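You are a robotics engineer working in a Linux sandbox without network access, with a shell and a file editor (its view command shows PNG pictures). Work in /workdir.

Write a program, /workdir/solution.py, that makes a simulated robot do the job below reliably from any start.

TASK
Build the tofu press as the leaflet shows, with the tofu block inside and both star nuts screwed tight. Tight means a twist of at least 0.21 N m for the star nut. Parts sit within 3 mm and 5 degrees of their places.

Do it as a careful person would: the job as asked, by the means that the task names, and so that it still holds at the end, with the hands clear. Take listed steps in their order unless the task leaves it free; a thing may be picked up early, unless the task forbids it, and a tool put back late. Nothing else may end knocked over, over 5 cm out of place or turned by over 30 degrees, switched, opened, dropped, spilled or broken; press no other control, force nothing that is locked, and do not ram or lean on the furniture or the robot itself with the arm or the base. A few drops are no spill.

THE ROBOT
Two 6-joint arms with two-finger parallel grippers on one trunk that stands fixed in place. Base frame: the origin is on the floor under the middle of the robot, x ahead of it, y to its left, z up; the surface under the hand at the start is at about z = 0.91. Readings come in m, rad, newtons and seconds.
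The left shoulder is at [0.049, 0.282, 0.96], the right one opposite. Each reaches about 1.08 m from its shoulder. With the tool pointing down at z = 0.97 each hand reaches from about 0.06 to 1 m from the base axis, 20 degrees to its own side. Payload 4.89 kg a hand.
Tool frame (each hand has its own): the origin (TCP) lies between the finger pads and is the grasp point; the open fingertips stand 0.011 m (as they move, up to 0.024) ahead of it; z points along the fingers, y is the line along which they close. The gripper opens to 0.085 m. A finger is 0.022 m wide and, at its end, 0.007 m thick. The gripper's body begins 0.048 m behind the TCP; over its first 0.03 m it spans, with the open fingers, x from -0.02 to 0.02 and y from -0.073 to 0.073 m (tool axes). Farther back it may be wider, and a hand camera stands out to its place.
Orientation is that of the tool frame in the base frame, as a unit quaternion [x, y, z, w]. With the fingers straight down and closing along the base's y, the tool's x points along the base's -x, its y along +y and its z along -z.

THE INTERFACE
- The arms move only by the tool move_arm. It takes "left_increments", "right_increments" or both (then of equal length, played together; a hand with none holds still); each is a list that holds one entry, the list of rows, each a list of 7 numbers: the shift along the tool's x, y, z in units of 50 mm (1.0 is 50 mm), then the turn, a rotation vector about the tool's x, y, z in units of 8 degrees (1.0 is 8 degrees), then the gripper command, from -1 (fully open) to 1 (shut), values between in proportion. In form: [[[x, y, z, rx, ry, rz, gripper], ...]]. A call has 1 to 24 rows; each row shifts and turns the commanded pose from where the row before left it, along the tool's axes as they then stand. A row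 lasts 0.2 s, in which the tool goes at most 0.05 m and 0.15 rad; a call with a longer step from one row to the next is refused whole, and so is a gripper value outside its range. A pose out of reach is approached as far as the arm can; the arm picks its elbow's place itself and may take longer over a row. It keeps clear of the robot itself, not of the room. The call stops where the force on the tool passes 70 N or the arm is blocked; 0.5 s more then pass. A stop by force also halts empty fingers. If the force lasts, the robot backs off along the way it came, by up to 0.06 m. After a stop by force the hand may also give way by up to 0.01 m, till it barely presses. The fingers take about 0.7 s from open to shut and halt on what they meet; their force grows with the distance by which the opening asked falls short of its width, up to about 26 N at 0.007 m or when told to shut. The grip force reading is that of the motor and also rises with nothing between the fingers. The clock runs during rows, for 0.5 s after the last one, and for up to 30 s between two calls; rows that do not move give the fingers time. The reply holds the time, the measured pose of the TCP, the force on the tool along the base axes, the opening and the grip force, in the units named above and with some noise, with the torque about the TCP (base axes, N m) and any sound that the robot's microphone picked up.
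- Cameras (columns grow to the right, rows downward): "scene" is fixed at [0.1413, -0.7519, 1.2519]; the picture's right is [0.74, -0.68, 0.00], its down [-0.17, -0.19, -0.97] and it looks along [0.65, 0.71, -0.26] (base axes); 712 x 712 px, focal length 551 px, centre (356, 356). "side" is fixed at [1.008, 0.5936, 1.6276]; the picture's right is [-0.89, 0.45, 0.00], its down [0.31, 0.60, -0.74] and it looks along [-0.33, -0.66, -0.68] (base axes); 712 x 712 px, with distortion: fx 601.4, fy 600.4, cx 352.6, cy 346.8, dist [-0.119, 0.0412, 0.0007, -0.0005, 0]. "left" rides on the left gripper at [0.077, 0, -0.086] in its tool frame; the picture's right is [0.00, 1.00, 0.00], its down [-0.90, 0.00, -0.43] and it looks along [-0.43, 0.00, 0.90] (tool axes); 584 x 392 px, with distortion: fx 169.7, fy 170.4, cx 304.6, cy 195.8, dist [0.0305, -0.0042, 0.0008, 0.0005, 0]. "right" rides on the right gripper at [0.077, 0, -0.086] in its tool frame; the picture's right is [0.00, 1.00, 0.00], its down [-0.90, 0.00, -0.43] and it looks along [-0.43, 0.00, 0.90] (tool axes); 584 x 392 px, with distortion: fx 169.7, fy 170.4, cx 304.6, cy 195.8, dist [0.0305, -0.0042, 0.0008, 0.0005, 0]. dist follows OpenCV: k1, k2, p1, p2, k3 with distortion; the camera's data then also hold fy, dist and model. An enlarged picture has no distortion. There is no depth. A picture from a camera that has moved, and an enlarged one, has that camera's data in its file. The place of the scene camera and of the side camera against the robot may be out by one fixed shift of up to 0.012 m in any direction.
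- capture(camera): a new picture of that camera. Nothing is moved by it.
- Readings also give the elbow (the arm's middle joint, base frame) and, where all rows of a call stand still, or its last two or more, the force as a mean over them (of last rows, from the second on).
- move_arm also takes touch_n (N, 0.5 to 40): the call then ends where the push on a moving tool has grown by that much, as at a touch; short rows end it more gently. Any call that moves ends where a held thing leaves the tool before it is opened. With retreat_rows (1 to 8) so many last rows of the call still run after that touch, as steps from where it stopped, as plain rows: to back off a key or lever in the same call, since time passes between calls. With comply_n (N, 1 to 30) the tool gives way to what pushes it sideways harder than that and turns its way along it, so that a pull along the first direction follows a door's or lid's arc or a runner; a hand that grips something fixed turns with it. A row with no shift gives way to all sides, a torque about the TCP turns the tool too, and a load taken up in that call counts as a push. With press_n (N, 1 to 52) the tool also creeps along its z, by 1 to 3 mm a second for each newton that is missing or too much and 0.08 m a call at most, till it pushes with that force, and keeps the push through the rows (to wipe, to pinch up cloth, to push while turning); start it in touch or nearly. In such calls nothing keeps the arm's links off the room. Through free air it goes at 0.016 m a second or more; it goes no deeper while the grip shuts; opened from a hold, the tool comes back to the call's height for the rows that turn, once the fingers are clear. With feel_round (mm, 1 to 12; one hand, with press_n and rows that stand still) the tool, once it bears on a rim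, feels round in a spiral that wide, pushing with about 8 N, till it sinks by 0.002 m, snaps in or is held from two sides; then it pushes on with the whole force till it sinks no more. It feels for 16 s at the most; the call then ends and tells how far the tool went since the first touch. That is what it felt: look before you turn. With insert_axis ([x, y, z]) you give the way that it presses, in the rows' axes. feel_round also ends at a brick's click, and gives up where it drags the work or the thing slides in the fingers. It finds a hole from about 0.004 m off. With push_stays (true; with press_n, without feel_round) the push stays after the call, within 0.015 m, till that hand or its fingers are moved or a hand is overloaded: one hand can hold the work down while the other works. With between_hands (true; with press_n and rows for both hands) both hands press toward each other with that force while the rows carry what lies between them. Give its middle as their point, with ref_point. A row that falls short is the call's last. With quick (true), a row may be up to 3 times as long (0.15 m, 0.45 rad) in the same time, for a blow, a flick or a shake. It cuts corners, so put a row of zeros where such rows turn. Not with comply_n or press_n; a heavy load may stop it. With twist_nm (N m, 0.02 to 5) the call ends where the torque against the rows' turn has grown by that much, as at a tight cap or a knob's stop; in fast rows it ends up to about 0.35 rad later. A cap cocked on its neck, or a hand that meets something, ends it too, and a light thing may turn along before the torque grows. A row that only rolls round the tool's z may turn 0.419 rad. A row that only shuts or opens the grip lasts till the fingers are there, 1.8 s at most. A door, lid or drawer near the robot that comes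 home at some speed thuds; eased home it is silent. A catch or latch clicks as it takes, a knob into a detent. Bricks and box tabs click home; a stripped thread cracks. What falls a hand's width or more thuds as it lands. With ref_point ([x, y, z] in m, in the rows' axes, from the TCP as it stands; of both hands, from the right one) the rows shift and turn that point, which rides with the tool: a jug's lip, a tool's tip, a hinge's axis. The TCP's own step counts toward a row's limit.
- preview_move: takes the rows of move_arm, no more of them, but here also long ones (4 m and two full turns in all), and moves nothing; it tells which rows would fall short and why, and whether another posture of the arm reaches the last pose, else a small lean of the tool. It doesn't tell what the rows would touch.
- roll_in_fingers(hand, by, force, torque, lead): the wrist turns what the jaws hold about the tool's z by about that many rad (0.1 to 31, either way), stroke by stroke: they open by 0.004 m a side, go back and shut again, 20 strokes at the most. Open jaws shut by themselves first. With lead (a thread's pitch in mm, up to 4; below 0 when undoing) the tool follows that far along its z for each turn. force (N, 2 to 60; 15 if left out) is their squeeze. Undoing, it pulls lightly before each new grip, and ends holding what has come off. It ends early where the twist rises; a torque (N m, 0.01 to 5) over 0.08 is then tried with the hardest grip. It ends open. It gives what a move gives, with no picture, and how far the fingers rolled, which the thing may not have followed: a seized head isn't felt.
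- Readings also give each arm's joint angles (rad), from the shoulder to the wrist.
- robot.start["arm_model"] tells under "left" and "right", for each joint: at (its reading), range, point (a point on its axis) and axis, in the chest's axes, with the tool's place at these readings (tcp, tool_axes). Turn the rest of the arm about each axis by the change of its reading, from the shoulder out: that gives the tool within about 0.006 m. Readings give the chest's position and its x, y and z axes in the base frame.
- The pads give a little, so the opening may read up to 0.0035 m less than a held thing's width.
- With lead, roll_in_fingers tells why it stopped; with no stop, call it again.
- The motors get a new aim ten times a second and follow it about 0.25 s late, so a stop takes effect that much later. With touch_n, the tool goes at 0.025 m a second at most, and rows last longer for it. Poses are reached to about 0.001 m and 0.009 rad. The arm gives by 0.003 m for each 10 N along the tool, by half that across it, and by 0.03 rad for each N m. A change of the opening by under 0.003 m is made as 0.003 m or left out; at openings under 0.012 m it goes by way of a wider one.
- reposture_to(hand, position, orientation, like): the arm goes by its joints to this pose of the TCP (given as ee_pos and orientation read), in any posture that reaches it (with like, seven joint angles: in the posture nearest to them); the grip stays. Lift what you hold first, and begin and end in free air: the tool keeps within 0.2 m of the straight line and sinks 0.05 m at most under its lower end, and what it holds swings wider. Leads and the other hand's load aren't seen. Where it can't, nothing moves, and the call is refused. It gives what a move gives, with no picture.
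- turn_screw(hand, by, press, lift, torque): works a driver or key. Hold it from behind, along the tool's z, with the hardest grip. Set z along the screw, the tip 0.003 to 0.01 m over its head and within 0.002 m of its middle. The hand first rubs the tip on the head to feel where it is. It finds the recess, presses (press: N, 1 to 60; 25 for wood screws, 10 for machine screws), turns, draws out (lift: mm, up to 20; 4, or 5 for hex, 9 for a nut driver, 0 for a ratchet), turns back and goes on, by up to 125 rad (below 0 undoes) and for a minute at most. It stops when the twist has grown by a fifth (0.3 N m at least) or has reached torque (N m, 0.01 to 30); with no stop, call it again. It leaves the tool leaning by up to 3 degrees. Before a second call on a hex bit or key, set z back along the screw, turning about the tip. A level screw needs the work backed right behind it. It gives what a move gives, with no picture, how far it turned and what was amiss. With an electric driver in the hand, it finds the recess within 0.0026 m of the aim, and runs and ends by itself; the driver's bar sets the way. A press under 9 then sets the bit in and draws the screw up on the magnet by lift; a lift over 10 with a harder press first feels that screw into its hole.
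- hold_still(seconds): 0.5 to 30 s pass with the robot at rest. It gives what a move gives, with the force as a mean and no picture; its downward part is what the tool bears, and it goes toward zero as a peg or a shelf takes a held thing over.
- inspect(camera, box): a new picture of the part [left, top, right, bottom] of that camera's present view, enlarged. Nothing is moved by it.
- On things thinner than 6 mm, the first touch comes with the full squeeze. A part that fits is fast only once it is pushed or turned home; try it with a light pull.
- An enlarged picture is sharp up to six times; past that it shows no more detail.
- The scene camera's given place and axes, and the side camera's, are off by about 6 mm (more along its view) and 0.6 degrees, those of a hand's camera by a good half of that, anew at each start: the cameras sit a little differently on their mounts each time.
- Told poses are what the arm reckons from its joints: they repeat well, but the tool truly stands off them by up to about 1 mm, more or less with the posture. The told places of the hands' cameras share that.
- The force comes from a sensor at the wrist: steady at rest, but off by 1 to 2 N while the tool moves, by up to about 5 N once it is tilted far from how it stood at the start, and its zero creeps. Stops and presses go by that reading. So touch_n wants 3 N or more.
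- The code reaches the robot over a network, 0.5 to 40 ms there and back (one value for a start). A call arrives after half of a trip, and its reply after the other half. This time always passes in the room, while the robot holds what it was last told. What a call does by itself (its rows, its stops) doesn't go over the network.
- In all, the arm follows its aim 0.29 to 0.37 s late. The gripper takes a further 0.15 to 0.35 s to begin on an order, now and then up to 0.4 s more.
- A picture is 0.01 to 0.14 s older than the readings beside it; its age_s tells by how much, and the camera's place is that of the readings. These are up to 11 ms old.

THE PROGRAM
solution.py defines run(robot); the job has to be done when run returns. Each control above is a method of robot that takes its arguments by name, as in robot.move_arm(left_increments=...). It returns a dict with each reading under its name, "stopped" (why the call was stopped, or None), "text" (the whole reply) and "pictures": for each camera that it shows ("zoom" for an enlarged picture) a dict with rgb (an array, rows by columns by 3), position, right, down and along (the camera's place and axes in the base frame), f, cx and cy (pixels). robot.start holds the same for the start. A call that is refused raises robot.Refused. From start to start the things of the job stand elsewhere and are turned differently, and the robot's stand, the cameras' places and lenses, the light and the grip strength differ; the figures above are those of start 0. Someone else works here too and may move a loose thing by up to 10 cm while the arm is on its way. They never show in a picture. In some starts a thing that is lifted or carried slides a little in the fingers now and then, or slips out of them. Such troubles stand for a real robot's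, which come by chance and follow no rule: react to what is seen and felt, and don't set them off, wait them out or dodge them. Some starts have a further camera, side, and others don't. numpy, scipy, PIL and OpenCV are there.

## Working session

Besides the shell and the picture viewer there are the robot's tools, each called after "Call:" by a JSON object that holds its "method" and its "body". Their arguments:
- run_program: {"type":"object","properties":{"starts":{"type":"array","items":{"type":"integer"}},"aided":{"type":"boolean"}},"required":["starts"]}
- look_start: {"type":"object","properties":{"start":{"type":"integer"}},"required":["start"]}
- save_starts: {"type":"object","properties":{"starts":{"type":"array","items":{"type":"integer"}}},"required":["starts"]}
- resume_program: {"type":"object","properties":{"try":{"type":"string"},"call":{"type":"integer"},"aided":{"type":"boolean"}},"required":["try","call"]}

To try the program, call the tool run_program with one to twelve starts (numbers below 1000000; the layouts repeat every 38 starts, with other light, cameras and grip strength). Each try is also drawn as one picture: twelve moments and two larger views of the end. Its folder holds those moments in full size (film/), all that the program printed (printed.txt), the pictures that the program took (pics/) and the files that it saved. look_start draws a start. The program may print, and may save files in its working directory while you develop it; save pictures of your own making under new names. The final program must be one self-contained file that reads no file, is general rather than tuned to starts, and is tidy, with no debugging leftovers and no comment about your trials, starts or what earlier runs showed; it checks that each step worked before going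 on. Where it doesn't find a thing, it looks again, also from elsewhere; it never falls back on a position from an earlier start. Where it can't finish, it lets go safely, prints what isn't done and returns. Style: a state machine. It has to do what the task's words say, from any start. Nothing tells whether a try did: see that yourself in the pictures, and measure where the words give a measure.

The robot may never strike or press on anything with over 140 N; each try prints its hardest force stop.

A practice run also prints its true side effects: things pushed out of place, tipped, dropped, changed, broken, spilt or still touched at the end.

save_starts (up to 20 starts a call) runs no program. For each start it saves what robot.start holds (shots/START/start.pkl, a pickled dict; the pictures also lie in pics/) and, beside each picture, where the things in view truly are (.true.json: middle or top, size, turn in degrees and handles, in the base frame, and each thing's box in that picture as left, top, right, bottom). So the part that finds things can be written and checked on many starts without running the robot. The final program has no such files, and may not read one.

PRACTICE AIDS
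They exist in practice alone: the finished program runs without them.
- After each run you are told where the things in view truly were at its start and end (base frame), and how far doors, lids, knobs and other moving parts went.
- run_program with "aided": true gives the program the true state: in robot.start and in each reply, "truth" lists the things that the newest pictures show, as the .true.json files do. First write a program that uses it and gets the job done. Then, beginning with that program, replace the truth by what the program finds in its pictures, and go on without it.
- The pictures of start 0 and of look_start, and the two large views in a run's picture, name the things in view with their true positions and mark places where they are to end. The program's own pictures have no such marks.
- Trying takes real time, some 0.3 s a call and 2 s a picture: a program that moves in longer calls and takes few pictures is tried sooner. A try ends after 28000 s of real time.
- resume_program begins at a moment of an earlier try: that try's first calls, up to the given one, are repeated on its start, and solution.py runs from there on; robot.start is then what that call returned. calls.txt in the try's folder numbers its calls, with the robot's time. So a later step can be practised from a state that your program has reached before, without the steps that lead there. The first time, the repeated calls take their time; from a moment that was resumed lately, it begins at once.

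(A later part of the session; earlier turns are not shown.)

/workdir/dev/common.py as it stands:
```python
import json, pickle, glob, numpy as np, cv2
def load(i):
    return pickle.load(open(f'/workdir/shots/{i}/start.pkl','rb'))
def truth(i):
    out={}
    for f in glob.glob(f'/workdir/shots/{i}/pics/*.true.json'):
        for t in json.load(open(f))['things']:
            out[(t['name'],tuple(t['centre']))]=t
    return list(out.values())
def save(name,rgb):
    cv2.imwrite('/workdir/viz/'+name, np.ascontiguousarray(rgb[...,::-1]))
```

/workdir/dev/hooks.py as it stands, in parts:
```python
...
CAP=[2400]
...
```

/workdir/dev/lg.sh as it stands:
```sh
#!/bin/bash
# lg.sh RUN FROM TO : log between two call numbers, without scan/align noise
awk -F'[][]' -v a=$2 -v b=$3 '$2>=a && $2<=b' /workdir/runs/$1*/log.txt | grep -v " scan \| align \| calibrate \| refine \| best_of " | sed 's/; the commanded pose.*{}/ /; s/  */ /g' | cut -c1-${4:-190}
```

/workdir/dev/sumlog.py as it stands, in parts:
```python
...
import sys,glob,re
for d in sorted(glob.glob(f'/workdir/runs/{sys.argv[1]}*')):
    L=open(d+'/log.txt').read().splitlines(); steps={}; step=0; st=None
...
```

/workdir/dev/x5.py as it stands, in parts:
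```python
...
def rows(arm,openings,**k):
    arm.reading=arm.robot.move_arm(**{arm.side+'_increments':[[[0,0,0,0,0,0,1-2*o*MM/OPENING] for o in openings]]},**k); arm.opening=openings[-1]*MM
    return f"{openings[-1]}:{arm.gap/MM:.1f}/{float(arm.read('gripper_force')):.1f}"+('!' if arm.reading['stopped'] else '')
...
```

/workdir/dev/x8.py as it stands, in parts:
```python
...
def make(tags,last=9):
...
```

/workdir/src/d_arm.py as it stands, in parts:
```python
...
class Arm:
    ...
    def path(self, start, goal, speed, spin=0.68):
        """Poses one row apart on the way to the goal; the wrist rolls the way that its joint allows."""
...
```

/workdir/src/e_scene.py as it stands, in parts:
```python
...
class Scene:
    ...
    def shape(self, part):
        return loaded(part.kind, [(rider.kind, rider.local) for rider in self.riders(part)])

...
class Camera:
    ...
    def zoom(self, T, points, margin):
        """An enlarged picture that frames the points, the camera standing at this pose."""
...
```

View /workdir/runs/053_start109/film.png

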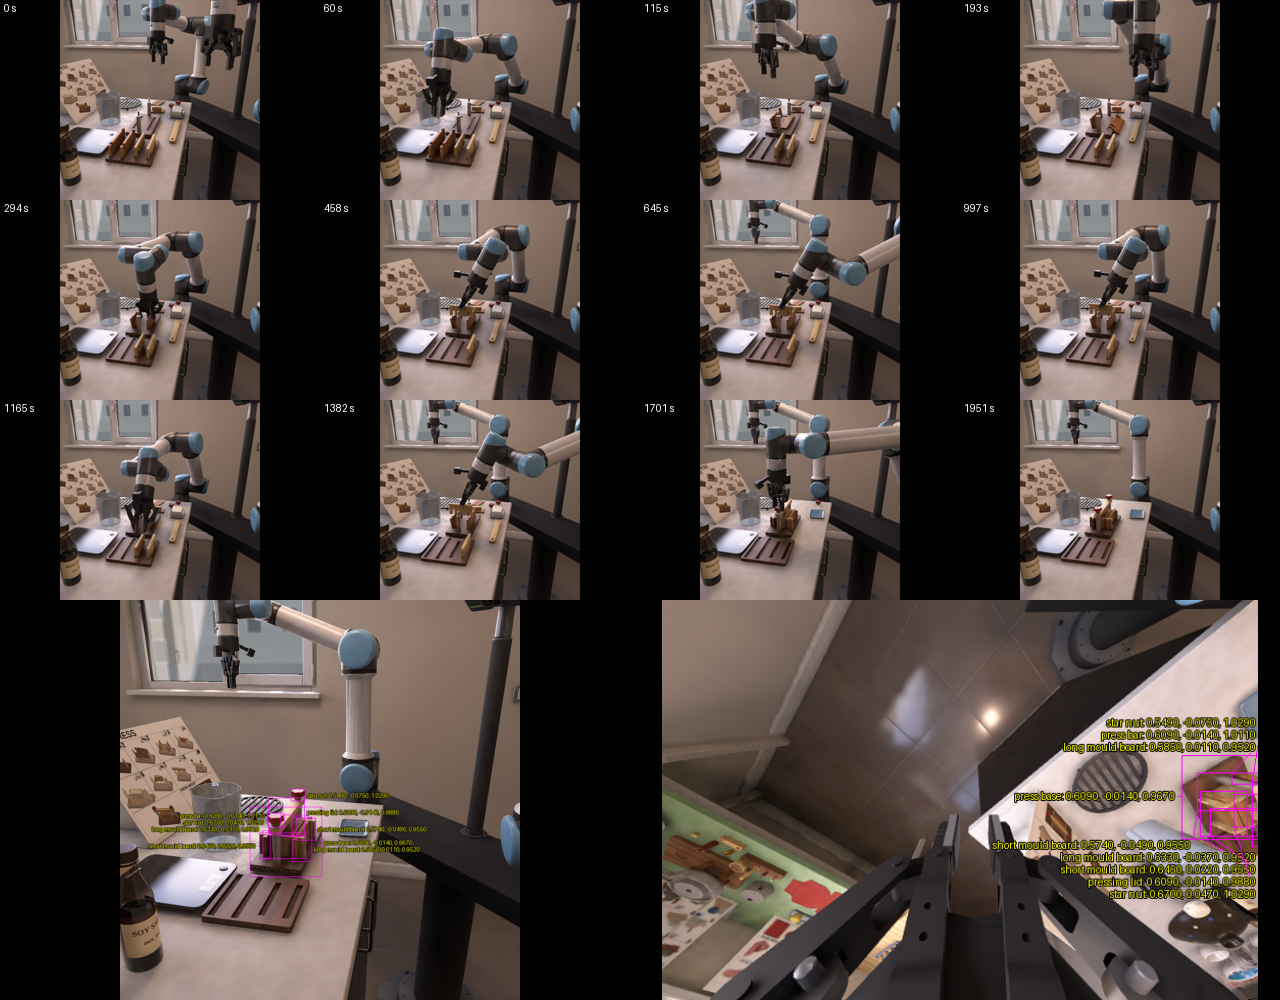

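```bash
cd /workdir; ls runs/053_start109 | head; ls runs/053_start109/pics | wc -l; sed -n 1,3p runs/053_start109/calls.txt | cut -c1-300; cat dev/hooks.py | head -120; du -sh runs; df -h . | tail -1
```

```text
calls.txt
film
film.png
pics
printed.txt
solution.py
702
1 3.5 s move_arm
2 6.8 s move_arm
3 6.8 s inspect
"""Development harness: logs states, moves and fits, and keeps every view with its fits."""
import sys,os,time,pickle,traceback; sys.path[:0]=['/workdir/src','/workdir/dev']
import g_job, e_scene, c_vision, d_arm, f_plan
from g_job import *
np.set_printoptions(suppress=True,linewidth=220,precision=2)
U=np.r_[[MM]*3,[DEG]*3]
VIEWS=[]; T0=time.time(); JOB=[None]; CALLS=[0]
LOG=[None]; SIM=[0]
def P(*a):
    if LOG[0] is None: LOG[0]=open('log.txt','w')
    print(f'[{CALLS[0]}]',*a,file=LOG[0],flush=True)
def print_(*a): P('PRINT',*a); print(*a)
g_job.print=print_
class Proxy:
    def __init__(s,robot): s._r=robot; s.start=robot.start; s.Refused=robot.Refused; s.last=robot.start
    def __getattr__(s,name):
        f=getattr(s._r,name)
        def call(**k):
            CALLS[0]+=1; r=f(**k); s.last=r; SIM[0]=r.get('time_s',SIM[0])
            extra={a:b for a,b in r.items() if not a.startswith(('left_','right_','chest','text','pictures','truth','stopped','time_s','stops so','taken')) and 'joints allow' not in a and 'times;' not in a}
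            if r.get('stopped') or extra: P('   !',name,r.get('stopped'),extra,*[f"{h[0]}F {r[h+'_contact_force']} gap {r[h+'_finger_gap']}" for h in('left','right') if h+'_increments' in k or k.get('hand')==h])
            return r
        return call
def name_of(shape):
    for k in(BASE,RACK,SCALE,LONG,SHORT,GRID,TOFU,LID,BAR,NUT):
        n=len(k.shape.samples)
        if shape is k.shape or len(shape.samples)>=n and np.allclose(shape.samples[:n],k.shape.samples): return k.name
    return 'tofu'
_fit=c_vision.fit
def fit_(views,shape,T,boxes=(),reach=6*MM,sigma=FLAT,pivot=np.eye(4),axes=IN_PLANE):
    r=_fit(views,shape,T,boxes,reach,sigma,pivot,axes)
    f=sys._getframe(1)
    while f.f_code.co_name in('measure','<genexpr>','<listcomp>','refit'): f=f.f_back
    caller=f.f_code.co_name
    if caller not in('<lambda>','gone'): note(views,shape,T,boxes,r,caller,reach,sigma,pivot,axes)
    return r
def note(views,shape,T,boxes,r,caller,reach=0,sigma=None,pivot=None,axes=None):
    for view in views:
        if hasattr(view,'log'): view.log['fits'].append(dict(name=name_of(shape),caller=caller,samples=shape.samples.astype(np.float32),own=shape.boxes,T=T,boxes=list(boxes),reach=reach,sigma=sigma,pivot=pivot,axes=axes,result=r,camera=view.camera))
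    if caller!='scan' or r.support>.45:
        P(f"     v{'+'.join(str(v.log['n']) for v in views)} {caller} {name_of(shape)} r{reach/MM:.0f} sup {r.support:.2f} firm {r.firm:.2f} seen {r.seen:.2f} d",untwist(inv(T)@r.pose)/U, np.round(r.pose[:3,3],3).tolist() if caller=='scan' else '')
for m in(g_job,e_scene): m.fit=fit_
_refine=g_job.refine
def refine_(views,kind,T,boxes,*a):
    r=_refine(views,kind,T,boxes,*a); note(views,kind.shape,T,boxes,r,'refine'); return r
g_job.refine=refine_
_View=c_vision.View
class View_(_View):
    def __init__(s,picture,camera,blinds=()):
        super().__init__(picture,camera,blinds)
        pic={k:v for k,v in picture.items() if k!='rgb'}; pic['png']=cv2.imencode('.png',np.asarray(picture['rgb']))[1]
        s.log=dict(n=len(VIEWS),call=CALLS[0],pic=pic,camera=camera,blinds=list(blinds),fits=[]); VIEWS.append(s.log)
e_scene.View=View_
def wrap_(cls,name,before=None,after=None):
    f=getattr(cls,name)
    def g(s,*a,**k):
        n=CALLS[0]
        if before: before(s,*a,**k)
        r=f(s,*a,**k)
        if after: after(s,r,CALLS[0]-n,*a,**k)
        return r
    setattr(cls,name,g)
def truth_rel(job):
    tr=job.arm.robot.last.get('truth') or []
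    return '; '.join(f"{t['name'][:9]} {t['centre']} {t['yaw']:.0f} t{t['tilt']}" for t in tr if job.part and t['name'][:4] in(job.part.kind.name[:4],'pres'))
KINDS={k.name:k for k in vars(g_job).values() if isinstance(k,Kind)}
class Saver(pickle.Pickler):
    def persistent_id(s,o):
        if isinstance(o,Kind): return o.name
        if isinstance(o,Proxy): return 'robot'
        if isinstance(o,dict) and 'left_ee_pos' in o: return 'reading'
CAP=[2400]
def entering(s,st):
    if time.time()-T0>CAP[0]: s.visits=999
    P(f'== {st.name} step {s.step} {s.arm.side} sim {SIM[0]} real {time.time()-T0:.0f} cpu {time.process_time():.0f}')
    os.makedirs('states',exist_ok=True); Saver(open(f'states/{CALLS[0]}.pkl','wb')).dump((s.__dict__,st.name,CALLS[0]))
for st in State:
    if st is not State.DONE: wrap_(Job,'on_'+st.name.lower(),lambda s,st=st:entering(s,st))
def restore(path,robot):
    class Loader(pickle.Unpickler):
        def persistent_load(s,k): return robot if k=='robot' else robot.start if k=='reading' else KINDS[k]
    d,name,CALLS[0]=Loader(open(path,'rb')).load(); job=Job.__new__(Job); job.__dict__.update(d if isinstance(d,dict) else d.__dict__); return job,State[name]
def desc(h): return f"{h.arm.side} w{h.width/MM:.0f} tip{(apply(h.tool,[0,0,fingertip(h.width)])/MM).round().astype(int).tolist()} z{h.tool[:3,2].round(2).tolist()} c{h.cost:.1f}"
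def searched(s,r,n,*a):
    T,w=r; c=apply(T,s.kind.middle); tr=JOB[0].arm.robot.last.get('truth') or [dict(centre=c*0,name='?',tilt=0)]; t=min(tr,key=lambda t:norm(np.array(t['centre'])-c))
    P(f'   search {s.kind.name} worth {w:.2f} at',c.round(3).tolist(),'tilt %.0f'%(180-lean(T)/DEG),'truth',t['name'],(np.array(t['centre'])-c)/MM,t['tilt'])
    note(s.views,s.kind.shape,T,s.boxes,Fit(T,w,0,0,None),'search')
wrap_(Search,'best',None,searched)
def planned(s,r,n):
    if r is State.RESCUE: P('   rescue %.1f'%s.rescue.cost,*[desc(h) for h in s.rescue[1:3] if h])
    if r is State.DRAG: P('   drag',s.drag.arm.side,s.drag.step/MM,'lean %.0f'%(lean(s.drag.tool)/DEG))
    if s.plan and s.step<10: P('   plan',s.kind.name,s.plan.arm.side,'cost %.1f'%s.plan.cost,'tool',untwist(s.plan.tool)[:3]/MM,'tilt %.0f'%math.degrees(math.acos(-s.plan.tool[2,2].clip(-1,1))),'seat',s.plan.seat[:3,3]/MM)
    if r is State.PULL: P('   pull',s.pull.thing.kind.name,s.pull.step/MM,s.pull.angle/DEG)
wrap_(Job,'on_plan',None,planned)
wrap_(Arm,'settle',None,lambda s,r,n,goal,points,tol:P('     settle',n,'calls, miss',((apply(goal,points)-apply(s.pose,points))/MM).round(2).tolist()))
wrap_(Arm,'feel',None,lambda s,r,n,goal,*a,**k:P('     feel',r,'short',(s.pose-goal)[:3,3]/MM,'F',s.read('contact_force'),'M',s.read('wrist_torque')))
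wrap_(Arm,'grip',None,lambda s,r,n,o:P('     grip',round(o/MM,1),'gap',s.gap,s.read('gripper_force')))
wrap_(HandCamera,'calibrate',None,lambda s,r,n,*a:P('   mount',s.arm.side,untwist(inv(s.nominal)@s.mount)/U,'base',r[:2,3].round(4).tolist(),heading(r)/DEG))
wrap_(Job,'reckon',None,lambda s,r,n,*a:P('     part in seat',untwist(inv(s.base.pose@s.plan.seat)@s.part.pose)/U if isinstance(s.plan,Plan) else '','in hand',untwist(s.part.local@s.hold.tool)/U))
def truth_line(s,*a):
    tr=s.arm.robot.last.get('truth') or []
    if s.part is None or not tr: return
    c=apply(s.part.pose,[0,0,s.part.kind.size[2]/2])
    t=min(tr,key=lambda t:norm(np.array(t['centre'])-c))
    P('     truth',t['name'],'off',(np.array(t['centre'])-c)/MM,{k:v for k,v in t.items() if k in('yaw','tilt')},'yaw believed %.1f'%(heading(s.part.pose)/DEG))
wrap_(Job,'on_insert',truth_line,truth_line); wrap_(Job,'on_check',None,truth_line)
def inside_line(s,*a):
    tr={t['name']:t for t in s.arm.robot.last.get('truth') or []}
    if 'press base' in tr and s.step>5:
        b=tr['press base']; R=turn(z=-b['yaw']*DEG)[:3,:3]
        P('   inside base',b['centre'][:2],b['yaw'],*[f"{n[:4]} {(R@(np.array(tr[n]['centre'])-b['centre']))[:2]/MM}" for n in('tofu block','pressing lid','drain grid') if n in tr])
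wrap_(Job,'on_pull',None,inside_line); wrap_(Job,'on_check',None,inside_line); wrap_(Job,'on_carry',None,inside_line)
def run(robot,job=Job,resume=None):
    try:
        if resume: JOB[0],state=restore(resume,Proxy(robot)); JOB[0].__class__=job
        else: JOB[0],state=job(Proxy(robot)),State.SURVEY
        JOB[0].run(state)
    except Exception: traceback.print_exc(file=sys.stdout)
    finally:
        P('end real %.0f cpu %.0f'%(time.time()-T0,time.process_time()))
23G	runs
/dev/vda        252G   25G   57G  30% /
```

```bash
cd /workdir && cat > solution.py <<'EOF'
import sys; sys.path.insert(0,'/workdir/dev')
import x8, hooks
from x8 import *
def run(robot):
    hooks.CAP[0]=1500
    hooks.run(robot,job=make([],2 if K==109 else 1))
EOF
```

```text
(no output)
```

Call:
{"method": "run_program", "body": {"starts": [109,114], "aided": true}}

```text
start 109: the program ran to its end; ended at 165 s after 86 calls; force stops 0; side effects: none; picture: runs/054_start109/film.png
truly, at the start (base frame, m): press base middle [0.608, -0.014, 0.967], turned 46.0 degrees; long mould board middle [0.755, 0.133, 0.943], turned -133.0 degrees; short mould board middle [0.691, 0.194, 0.94], turned -133.0 degrees; long mould board middle [0.787, 0.103, 0.943], turned -133.0 degrees; short mould board middle [0.723, 0.164, 0.94], turned -133.0 degrees; drain grid middle [0.391, -0.247, 0.914], turned -151.0 degrees; tofu block middle [0.395, -0.04, 0.931], turned -131.0 degrees; pressing lid middle [0.462, -0.141, 0.926], turned -37.0 degrees; press bar middle [0.515, 0.108, 0.917], turned -135.0 degrees; star nut middle [0.357, -0.146, 0.921], turned 142.0 degrees; star nut middle [0.291, -0.166, 0.921], turned 150.0 degrees; tofu dish middle [0.395, -0.04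, 0.915], turned -131.0 degrees; trivet middle [0.566, -0.325, 0.919], turned -135.0 degrees; measuring jug middle [0.728, -0.162, 0.982], turned -105.0 degrees; board rack middle [0.739, 0.149, 0.916], turned -133.0 degrees; kitchen scale tare button middle [0.777, 0.008, 0.929], slid to -0.0 (shut 0.0, open 0.002)
truly, at the end (base frame, m): press base middle [0.608, -0.014, 0.967], turned 46.0 degrees; long mould board middle [0.584, 0.01, 0.952], turned -134.0 degrees; short mould board middle [0.69, 0.195, 0.94], turned -134.0 degrees; long mould board middle [0.632, -0.037, 0.952], turned -134.0 degrees; short mould board middle [0.643, 0.023, 0.955], turned 136.0 degrees; drain grid middle [0.391, -0.247, 0.914], turned -151.0 degrees; tofu block middle [0.395, -0.04, 0.931], turned -131.0 degrees; pressing lid middle [0.462, -0.141, 0.926], turned -37.0 degrees; press bar middle [0.515, 0.108, 0.917], turned -135.0 degrees; star nut middle [0.357, -0.146, 0.921], turned 142.0 degrees; star nut middle [0.291, -0.166, 0.921], turned 150.0 degrees
truly, parts that move: kitchen scale tare button slides from 0 (shut) to 2 (open) mm: -0 at the start, -0 to -0 on the way, -0 at the end; dial turns from 0 (shut) to 355 (open) degrees: 0 at the start, 0 to 0 on the way, 0 at the end
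The press is built.

start 114: the program ran to its end; ended at 175 s after 84 calls; force stops 0; side effects: none; picture: runs/054_start114/film.png
truly, at the start (base frame, m): press base middle [0.752, -0.055, 0.967], turned -142.0 degrees; long mould board middle [0.916, 0.116, 0.943], turned -143.0 degrees; short mould board middle [0.863, 0.186, 0.94], turned -143.0 degrees; long mould board middle [0.943, 0.081, 0.943], turned -143.0 degrees; short mould board middle [0.89, 0.151, 0.94], turned -143.0 degrees; drain grid middle [0.546, -0.325, 0.914], turned -71.0 degrees; tofu block middle [0.534, -0.16, 0.931], turned -112.0 degrees; pressing lid middle [0.628, -0.234, 0.926], turned 133.0 degrees; press bar middle [0.634, 0.017, 0.917], turned -130.0 degrees; star nut middle [0.464, -0.27, 0.921], turned -90.0 degrees; star nut middle [0.393, -0.21, 0.921], turned 48.0 degrees; tofu dish middle [0.534, -0.16, 0.915], turned -112.0 degrees
truly, at the end (base frame, m): press base middle [0.752, -0.055, 0.967], turned -142.0 degrees; long mould board middle [0.731, -0.028, 0.952], turned -142.0 degrees; short mould board middle [0.852, 0.18, 0.94], turned -143.0 degrees; long mould board middle [0.773, -0.082, 0.952], turned -142.0 degrees; short mould board middle [0.876, 0.143, 0.94], turned -143.0 degrees; drain grid middle [0.546, -0.325, 0.914], turned -71.0 degrees; tofu block middle [0.534, -0.16, 0.931], turned -112.0 degrees; pressing lid middle [0.628, -0.234, 0.926], turned 133.0 degrees; press bar middle [0.634, 0.017, 0.917], turned -130.0 degrees; star nut middle [0.464, -0.27, 0.921], turned -90.0 degrees; star nut middle [0.393, -0.21, 0.921], turned 48.0 degrees
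truly, parts that move: kitchen scale tare button slides from 0 (shut) to 2 (open) mm: -0 at the start, -0 to -0 on the way, -0 at the end
The press is built.
```

```bash
cd /workdir && awk '{printf "%s:%s:%s ", $1,int($2),substr($4,1,1)} NR%1000==0{print ""}' runs/053_start109/calls.txt | tr ' ' '\n' | sed -n 60,260p | tr '\n' ' '; echo; ls runs/053_start109/pics | sed -n 60,110p | grep png | tr '\n' ' '; cat runs/053_start109/pics/$(ls runs/053_start109/pics | grep json | sed -n 50p); cat dev/show.py | head -30
```

```text
60:134:i 61:161:m 62:164:m 63:168:m 64:170:m 65:174:m 66:174:i 67:183:m 68:183:i 69:193:m 70:193:i 71:220:m 72:225:m 73:225:i 74:230:m 75:230:i 76:235:m 77:238:m 78:238:i 79:245:m 80:245:i 81:247:m 82:248:m 83:250:m 84:251:m 85:253:m 86:257:m 87:262:m 88:262:i 89:262:i 90:264:m 91:267:m 92:268:m 93:269:m 94:271:m 95:273:m 96:277:m 97:281:m 98:281:i 99:281:i 100:284:m 101:286:m 102:286:i 103:286:i 104:287:m 105:289:m 106:290:m 107:291:m 108:293:m 109:293:i 110:293:i 111:295:m 112:296:m 113:297:i 114:297:i 115:302:m 116:306:m 117:306:i 118:307:m 119:309:m 120:311:m 121:312:m 122:314:m 123:319:m 124:324:m 125:324:i 126:324:i 127:326:m 128:328:m 129:328:i 130:328:i 131:334:m 132:334:i 133:334:i 134:337:m 135:338:m 136:338:i 137:338:i 138:339:m 139:339:i 140:339:i 141:345:m 142:345:i 143:345:i 144:348:m 145:349:m 146:349:i 147:349:i 148:350:m 149:356:m 150:356:i 151:356:i 152:359:m 153:360:m 154:360:i 155:360:i 156:361:m 157:362:m 158:368:m 159:368:i 160:368:i 161:370:m 162:371:m 163:371:i 164:371:i 165:373:m 166:374:m 167:379:m 168:379:i 169:380:i 170:382:m 171:383:m 172:383:i 173:383:i 174:385:m 175:386:m 176:387:m 177:392:m 178:392:i 179:392:i 180:395:m 181:398:m 182:399:m 183:399:i 184:399:i 185:403:m 186:404:m 187:404:i 188:404:i 189:406:m 190:411:m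 191:411:i 192:411:i 193:414:m 194:415:m 195:415:i 196:415:i 197:417:m 198:418:m 199:423:m 200:423:i 201:423:i 202:426:m 203:427:m 204:427:i 205:427:i 206:429:m 207:434:m 208:434:i 209:434:i 210:437:m 211:438:m 212:439:i 213:439:i 214:444:m 215:444:i 216:444:i 217:447:m 218:448:m 219:448:i 220:448:i 221:454:m 222:454:i 223:454:i 224:457:m 225:458:m 226:458:i 227:458:i 228:460:m 229:461:m 230:466:m 231:466:i 232:466:i 233:469:m 234:472:m 235:473:m 236:473:i 237:473:i 238:476:m 239:478:m 240:478:i 241:478:i 242:484:m 243:484:i 244:484:i 245:487:m 246:488:m 247:488:i 248:488:i 249:489:m 250:495:m 251:495:i 252:495:i 253:498:m 254:499:m 255:499:i 256:499:i 257:505:m 258:505:i 259:505:i 260:508:m 
094_zoom.png 096_zoom.png 100_zoom.png 102_zoom.png 112_zoom.png 113_zoom.png 123_zoom.png 124_zoom.png 127_zoom.png 128_zoom.png 135_zoom.png 136_zoom.png 139_zoom.png 140_zoom.png 143_zoom.png 152_zoom.png 153_zoom.png 157_zoom.png 158_zoom.png 160_zoom.png 161_zoom.png 164_zoom.png 165_zoom.png 167_zoom.png 168_zoom.png 171_zoom.png {"position": [0.9902, 0.7241, 1.3396], "right": [-0.844, 0.5363, 0.0], "down": [0.1756, 0.2764, -0.9449], "along": [-0.5067, -0.7975, -0.3275], "f": 3054.9, "cx": 629.2, "cy": 67.2, "age_s": 0.025}"""show.py RUN n n n ... : draws the last fit of each thing on those views."""
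import sys,glob,pickle; sys.path[:0]=['/workdir/src','/workdir/dev']
from c_vision import *
from common import save
np.set_printoptions(suppress=True,linewidth=220,precision=2)
U=np.r_[[MM]*3,[DEG]*3]
def views(run): return pickle.load(open(glob.glob(f'/workdir/runs/{run}*/views.pkl')[0],'rb'))
def mk(v):
    pic=dict(v['pic'],rgb=cv2.imdecode(v['pic']['png'],1)); return View(pic,v['fits'][-1]['camera'] if v['fits'] else v['camera'],v['blinds']),pic['rgb']
def shape_of(f):
    s=Shape(); s.samples=f['samples'].astype(float); s.boxes=f['own']; return s
def draw(view,rgb,items,k=1.5):
    im=cv2.resize(rgb,None,fx=k,fy=k,interpolation=cv2.INTER_CUBIC)
    for shape,T,boxes in items:
        tr=Trace([view],shape,T,boxes,1*MM)
        if not len(tr.weight): continue
        w=tr.match(np.zeros(len(tr.weight)),.35*MM)[1]
        for q,s in zip((view.project(tr.points)+.5)*k-.5,w): cv2.circle(im,(int(q[0]*16),int(q[1]*16)),12,(0,255,0) if s>.4 else (255,0,255),-1,cv2.LINE_AA,4)
    return im
def sheet(ims,cols):
    H=max(i.shape[0] for i in ims); rows=[]
    for k in range(0,len(ims),cols): rows.append(np.hstack([np.pad(i,((0,H-i.shape[0]),(0,4),(0,0))) for i in ims[k:k+cols]]))
    W=max(r.shape[1] for r in rows); return np.vstack([np.pad(r,((0,4),(0,W-r.shape[1]),(0,0))) for r in rows])
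if __name__=='__main__':
    V=views(sys.argv[1]); ims=[]; ns=sys.argv[2:]; k=1 if len(ns)>4 else 1.5
    for n in ns:
        v=V[int(n)]; view,rgb=mk(v); best={}
        for f in v['fits']:
            key=(f['name'],tuple(np.round(f['result'][0][:2,3]/.025)))
            if f['caller']=='scan' and f['result'][1]<.47: continue
```

```bash
cd /workdir && cat > dev/zs.py <<'EOF'
"""zs.py RUN call call ... : sheet of the zoom pictures of those calls."""
import sys,glob,cv2,numpy as np,json
d=glob.glob(f'/workdir/runs/{sys.argv[1]}*')[0]
calls=[int(l.split()[0]) for l in open(d+'/calls.txt') if 'inspect' in l]
files=sorted(glob.glob(d+'/pics/*zoom.png'),key=lambda f:int(f.split('/')[-1].split('_')[0]))
print(len(calls),len(files))
ims=[]
for c in map(int,sys.argv[2:]):
    f=files[calls.index(c)]; im=cv2.imread(f); cv2.putText(im,str(c),(5,25),0,.8,(0,255,0),2); ims.append(im)
H=max(i.shape[0] for i in ims); rows=[]
for k in range(0,len(ims),2): rows.append(np.hstack([np.pad(i,((0,H-i.shape[0]),(0,4),(0,0))) for i in ims[k:k+2]]))
W=max(r.shape[1] for r in rows); cv2.imwrite('/workdir/viz/m.png',np.vstack([np.pad(r,((0,4),(0,W-r.shape[1]),(0,0))) for r in rows]))
EOF
python dev/zs.py 053_start109 187 188 191 192; ls runs/053_start109/pics | grep -c zoom.png;  ls runs/053_start109/pics | grep png | sed 's/.*_//' | sort | uniq -c
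```

```text
347 347
347
      1 left.png
      1 right.png
      1 scene.png
      1 side.png
    347 zoom.png
```

View /workdir/viz/m.png

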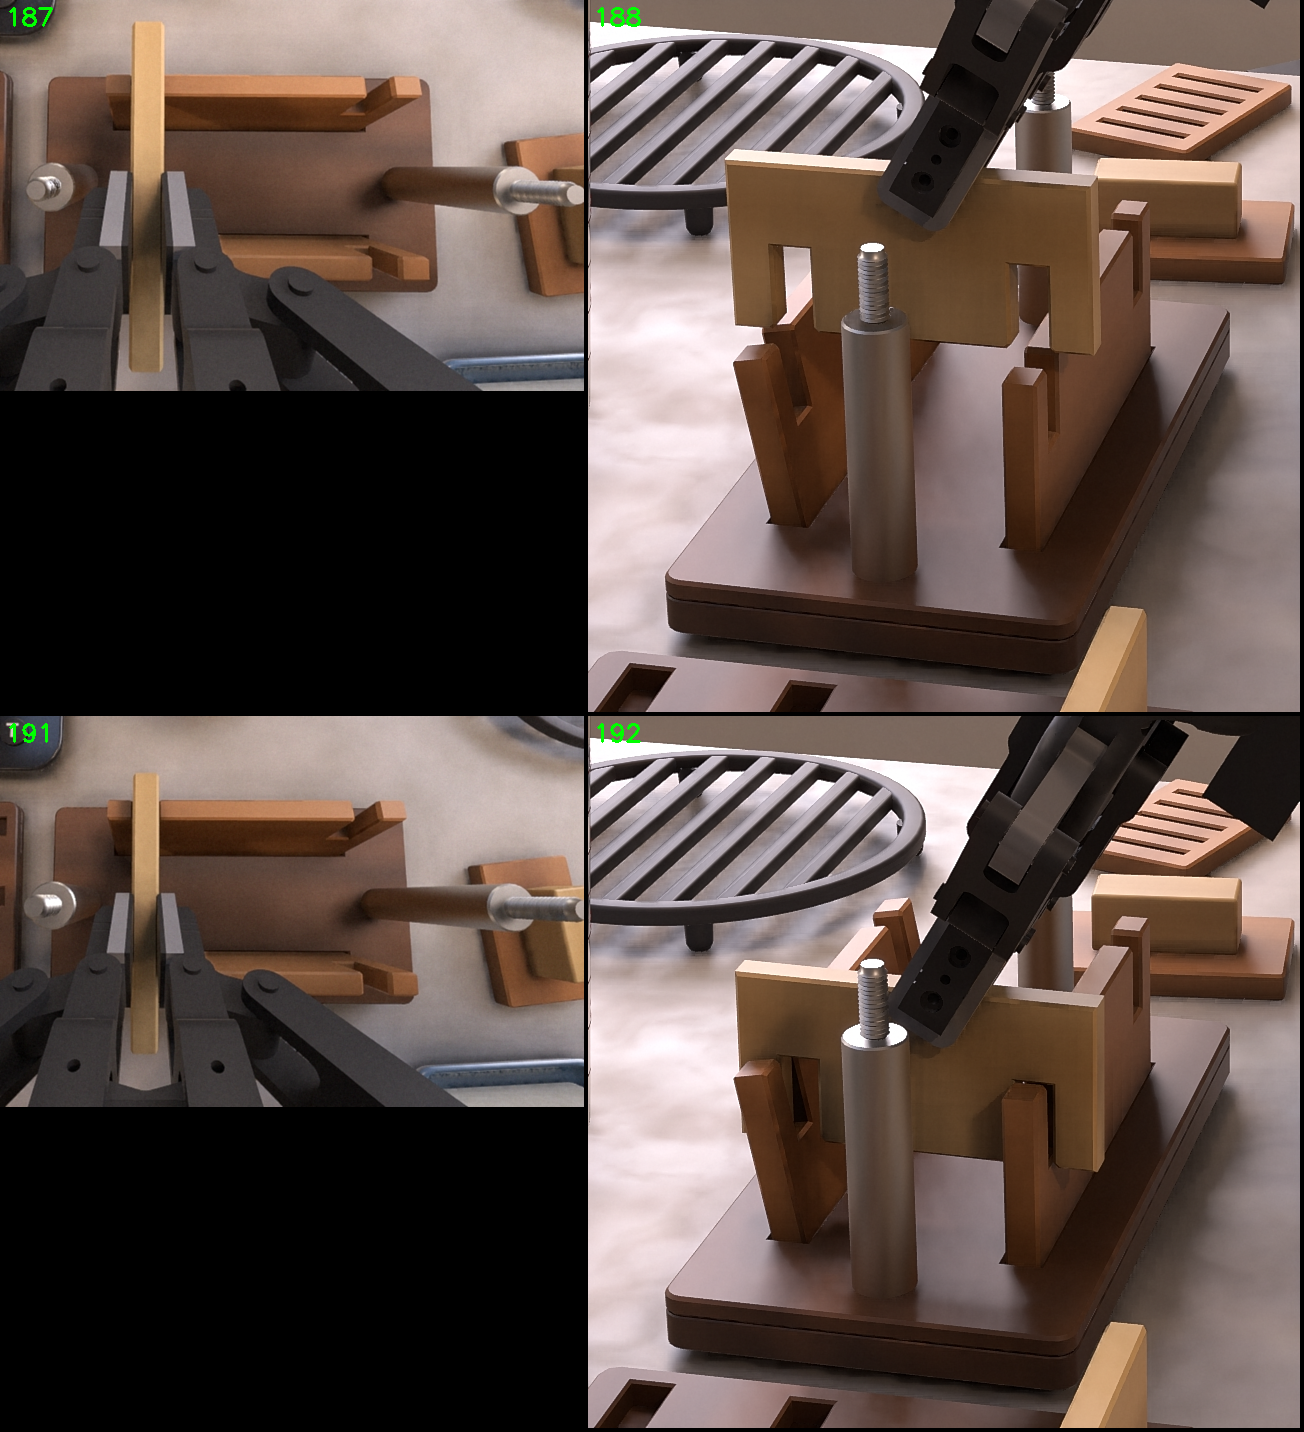

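```bash
cd /workdir && awk '{printf "%s:%s:%s ", $1,int($2),substr($4,1,1)}' runs/053_start114/calls.txt | tr ' ' '\n' | sed -n 20,130p | tr '\n' ' '; echo; dev/lg.sh 054_start114 18 84 140 | grep "==\|part in seat\|truth\|plan\|feel"
```

```text
20:73:m 21:76:m 22:76:i 23:84:m 24:87:m 25:87:i 26:89:m 27:91:m 28:92:m 29:96:m 30:98:m 31:100:m 32:100:i 33:103:m 34:103:i 35:105:m 36:107:m 37:109:m 38:110:m 39:112:m 40:116:m 41:116:i 42:116:i 43:119:m 44:121:m 45:121:i 46:121:i 47:123:m 48:124:m 49:126:m 50:126:i 51:126:i 52:128:m 53:130:m 54:130:i 55:130:i 56:131:m 57:132:m 58:133:m 59:134:m 60:135:m 61:136:m 62:137:m 63:138:m 64:141:m 65:141:i 66:141:i 67:143:m 68:144:m 69:144:i 70:144:i 71:146:m 72:147:m 73:148:m 74:149:m 75:151:m 76:151:i 77:151:i 78:153:m 79:155:m 80:155:i 81:155:i 82:156:m 83:159:m 84:159:i 85:159:i 86:161:m 87:162:m 88:162:i 89:162:i 90:163:m 91:165:m 92:165:i 93:165:i 94:167:m 95:168:m 96:168:i 97:168:i 98:170:m 99:171:m 100:172:m 101:174:m 102:174:i 103:174:i 104:176:m 105:179:m 106:180:m 107:181:i 108:181:i 109:184:m 110:186:m 111:186:i 112:186:i 113:187:m 114:190:m 115:190:i 116:190:i 117:192:m 118:193:m 119:193:i 120:193:i 121:195:m 122:196:m 123:198:m 124:198:i 125:198:i 126:200:m 127:201:m 128:201:i 129:201:i 130:202:m 
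[27] feel False short [0.62 0.08 0.09] F [-1.8 0.9 -0.3] M [-0.06 -0.26 -0.08]
[32] == PLAN step 0 left sim 103.1 real 136 cpu 31
[32] plan long board left cost 5.1 tool [12.25 -0. 53.21] tilt 30 seat [ 0. -34. 14.]
[32] == FETCH step 0 left sim 103.1 real 136 cpu 31
[36] feel False short [ 0.36 0.04 -0.11] F [-1.7 1.2 -0.7] M [-0.09 -0.29 -0.08]
[39] == CARRY step 0 left sim 115.4 real 153 cpu 31
[42] part in seat [ 1.85 -9.63 145.69 0.28 0.4 -0.15] in hand [-0.16 -1.17 -0.46 -0.23 0.52 0.2 ]
[42] truth long mould board off [ 1.03 -0.23 -0.49] {'yaw': -142.0, 'tilt': 0} yaw believed -142.1
[42] == INSERT step 0 left sim 119.5 real 163 cpu 33
[44] feel False short [-0.31 -0.09 0.02] F [-1.3 1.3 -0.5] M [-0.11 -0.18 -0.07]
[46] part in seat [ 0.68 -0.06 9.16 -0.07 -0.13 -0.02] in hand [-0. -0.94 -0.56 -0.31 0.37 0.02]
[51] feel False short [-0.16 -0.12 0.52] F [-1.9 1.3 0.2] M [-0.03 -0.33 -0.09]
[53] part in seat [ 0.48 0.04 1.3 -0.2 0.88 0.29] in hand [-0.46 -0.66 -1.48 -0.05 1.05 0.14]
[55] truth long mould board off [ 0.92 -0.16 -0.02] {'yaw': -142.0, 'tilt': 0} yaw believed -142.1
[55] == CHECK step 0 left sim 135.7 real 191 cpu 34
[57] truth long mould board off [ 1.09 0.15 -0.08] {'yaw': -142.0, 'tilt': 0} yaw believed -142.1
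[57] == PLAN step 1 left sim 135.7 real 195 cpu 34
[57] plan long board left cost 1.1 tool [ 8.38 -0. 55.02] tilt 20 seat [ 0. 34. 14.]
[57] == FETCH step 1 left sim 135.7 real 195 cpu 34
[61] feel False short [ 0.13 0.68 -0.42] F [-1.6 0.6 -0.5] M [-0.05 -0.25 -0.02]
[64] == CARRY step 1 left sim 148.6 real 211 cpu 35
[67] part in seat [ -1.43 -1.36 145.47 -0.16 0.18 -0.74] in hand [ 0.01 -0.77 -1.48 -0.23 0.38 0.33]
[67] truth long mould board off [ 1.38 -0. -1.11] {'yaw': -142.0, 'tilt': 0} yaw believed -142.8
[67] == INSERT step 1 left sim 152.7 real 221 cpu 35
[69] feel False short [0.45 0.11 0.04] F [-1.1 0.9 -0.3] M [-0.11 -0.18 -0.03]
[71] part in seat [-0.26 -0.01 9.4 0.19 0.32 0.46] in hand [ 0.28 -0.98 -0.82 -0.18 0.56 0.25]
[76] feel False short [-0.18 0.08 0.65] F [-1.4 0.7 0. ] M [-0.01 -0.25 -0.03]
[78] part in seat [-0.27 -0.33 1. -0.26 0.05 -0.1 ] in hand [ 0.43 -0.94 -0.72 0.04 0.61 0.43]
[80] truth long mould board off [ 1.18 0.33 -0.3 ] {'yaw': -142.0, 'tilt': 0} yaw believed -142.2
[80] == CHECK step 1 left sim 167.7 real 246 cpu 37
[82] truth long mould board off [ 1.11 0.2 -0.33] {'yaw': -142.0, 'tilt': 0} yaw believed -142.2
[82] == FINISH step 2 left sim 167.7 real 249 cpu 37
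```

```bash
cd /workdir && python dev/zs.py 053_start114 45 46 50 51 84 85
```

```text
173 173
```

View /workdir/viz/m.png

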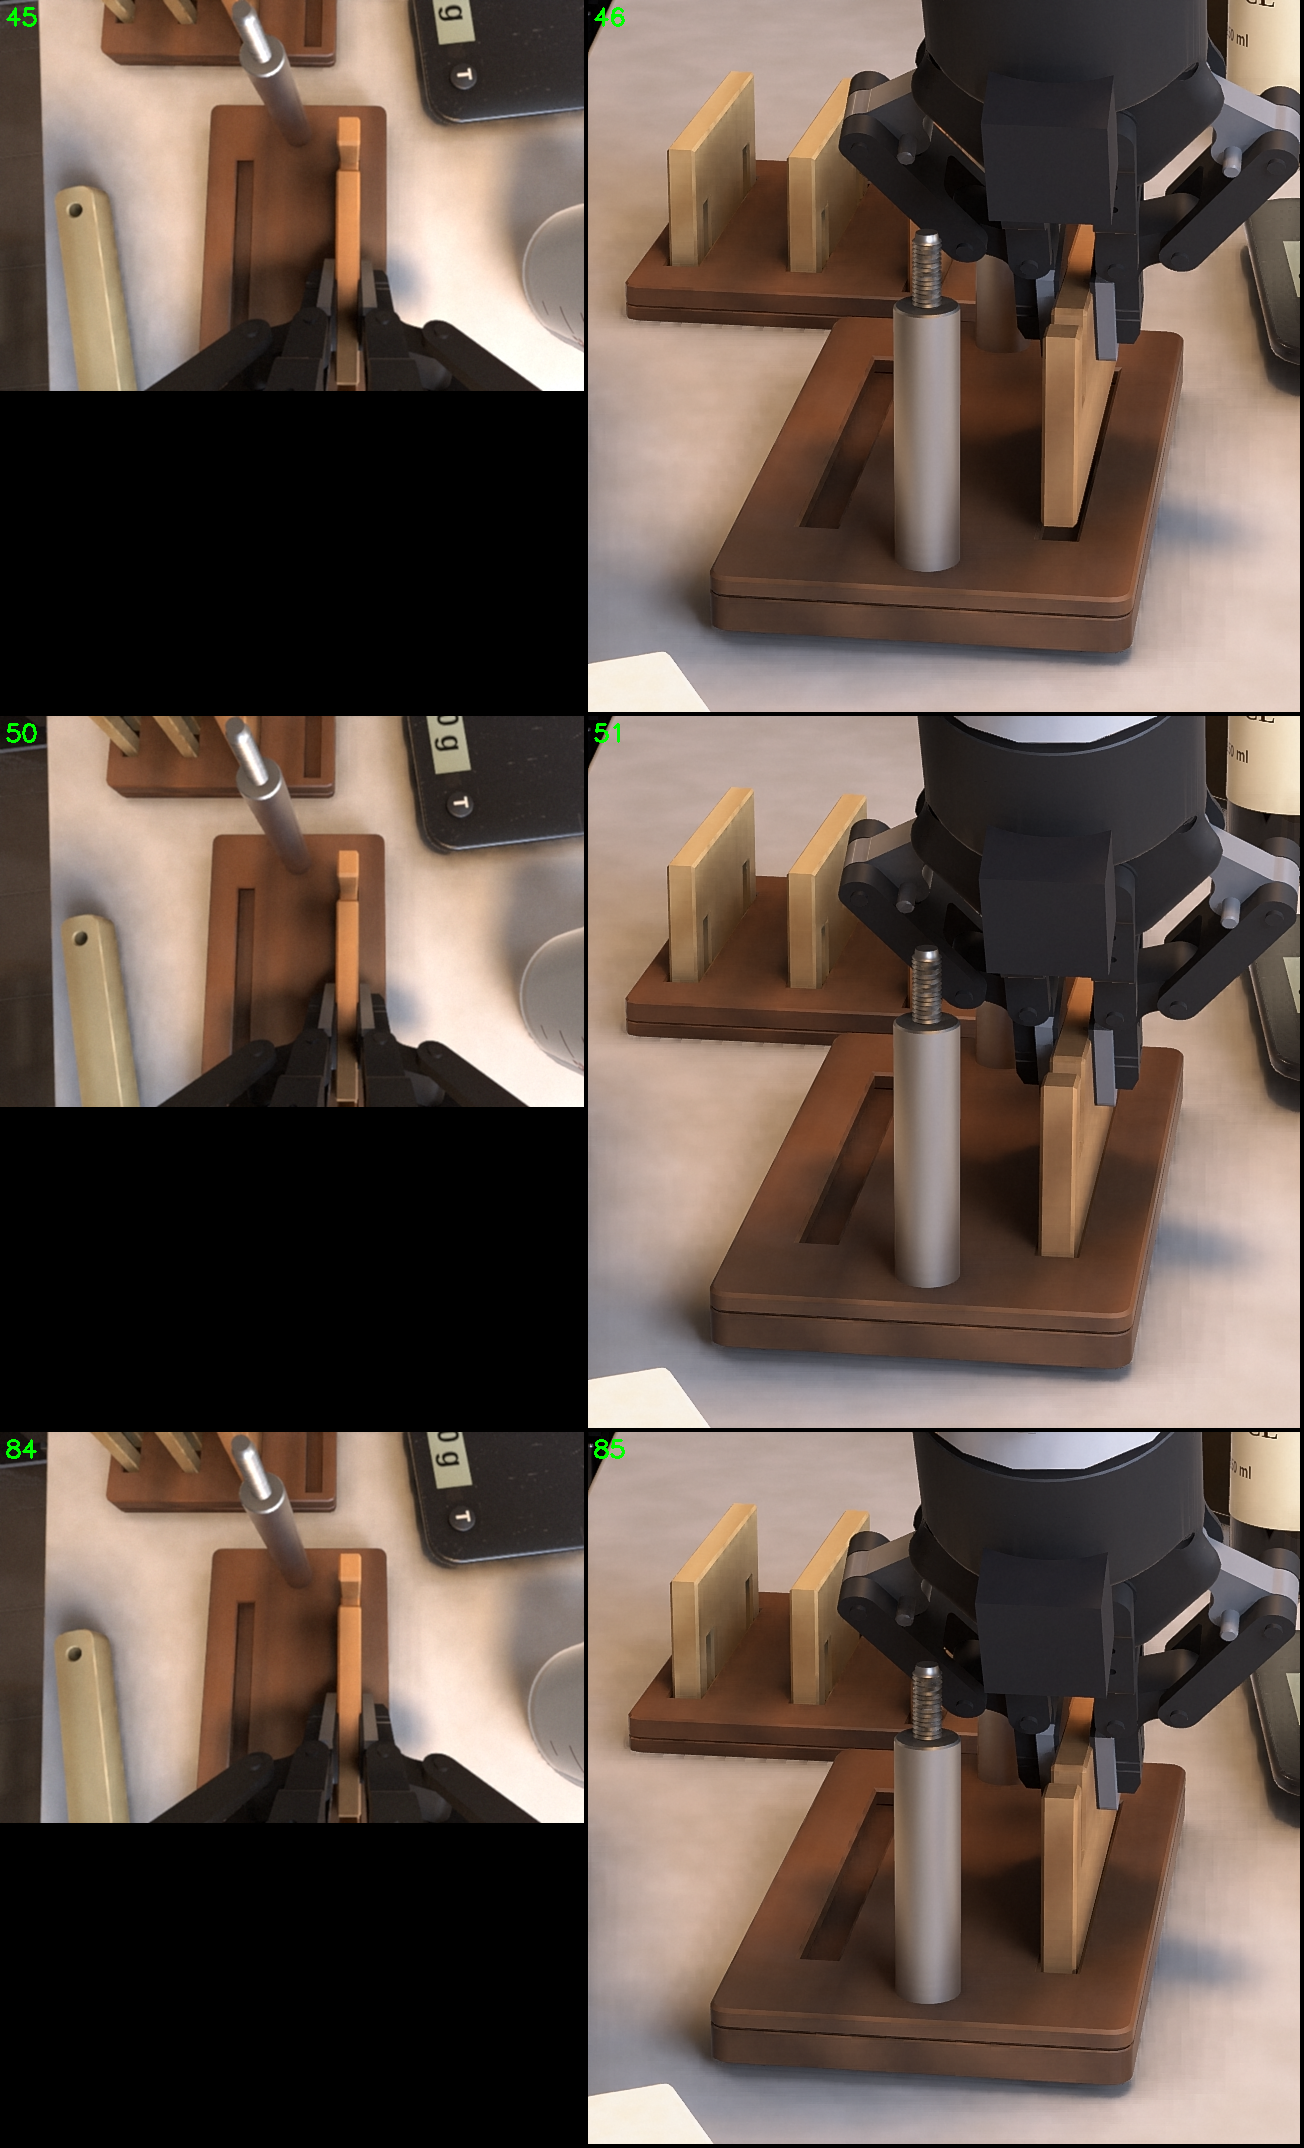

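```bash
cd /workdir && cat > dev/t2.py <<'EOF'
import glob,re,numpy as np,collections
half={0:68,1:68,2:52,3:52,4:44,5:42,6:44,7:102}
low={4:48.5,5:28}
out=collections.defaultdict(list)
for f in sorted(glob.glob('/workdir/runs/0[45]*/log.txt')):
    L=[l for l in open(f) if re.search('== |feel|part in seat|grip|PRINT',l)]
    step=None; st=None
    for i,l in enumerate(L):
        m=re.search(r'== (\w+) step (\d+)',l)
        if m: st,step=m[1],int(m[2]); continue
        if st=='INSERT' and step in half and 'part in seat' in l and 'feel' in L[i-1] and i>2:
            v=np.array(re.search(r'\[([^\]]*)\] in hand',l)[1].split(),float)
            # a push follows a hover reading
            prev=[k for k in range(i-1,max(i-4,0),-1) if 'part in seat' in L[k]]
            if not prev: continue
            pv=np.array(re.search(r'\[([^\]]*)\] in hand',L[prev[0]])[1].split(),float)
            if pv[2]-v[2]<2.2 : continue
            if abs(pv[2]-{0:9.5,1:9.5,2:53.5,3:53.5,4:53.5,5:44.5,6:11.5,7:23.5}[step])>3: continue
            z=v[2]-low.get(step,0); t=abs(v[4])*np.pi/180*half[step]
            ok='grip' in L[i+1] if i+1<len(L) else False
            out[min(step,4) //2*2 if step<4 else step].append((z+t,z,t,ok,'True' in L[i-1],f.split('/')[3],l.split()[0]))
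for k,v in sorted(out.items()):
    a=np.array([x[0] for x in v]); print('step',k,len(v),np.histogram(a,[-9,0,.5,1,1.5,2,2.5,3,3.5,4,5,6,8,99])[0])
    if k in(0,7):
        for x in sorted(v):
            if x[0]>2.3: print('   %.1f z %.1f t %.1f'%x[:3],*x[3:])
EOF
python dev/t2.py
```

```text
step 0 141 [ 7 91 22  8  2  2  0  0  0  2  0  5  2]
   2.3 z 1.3 t 1.0 True False 054_start114 [53]
   4.5 z 3.4 t 1.1 False False 050_start99 [42]
   4.9 z 3.2 t 1.6 False False 050_start99 [71]
   6.8 z 3.3 t 3.5 False False 044_start61 [104]
   7.5 z 6.5 t 1.0 False True 044_start61 [78]
   7.7 z 3.5 t 4.2 False False 044_start61 [68]
   7.7 z 3.3 t 4.4 False False 044_start61 [41]
   7.8 z 3.5 t 4.3 False False 044_start61 [57]
   8.4 z 3.6 t 4.7 False False 044_start61 [49]
   8.8 z 4.9 t 3.9 False True 044_start61 [87]
step 2 114 [ 2 56 40 13  2  1  0  0  0  0  0  0  0]
step 4 54 [19 22 11  2  0  0  0  0  0  0  0  0  0]
step 5 52 [17 20 11  3  1  0  0  0  0  0  0  0  0]
step 6 50 [ 2 30 17  1  0  0  0  0  0  0  0  0  0]
step 7 47 [ 4 17 13  8  5  0  0  0  0  0  0  0  0]
```

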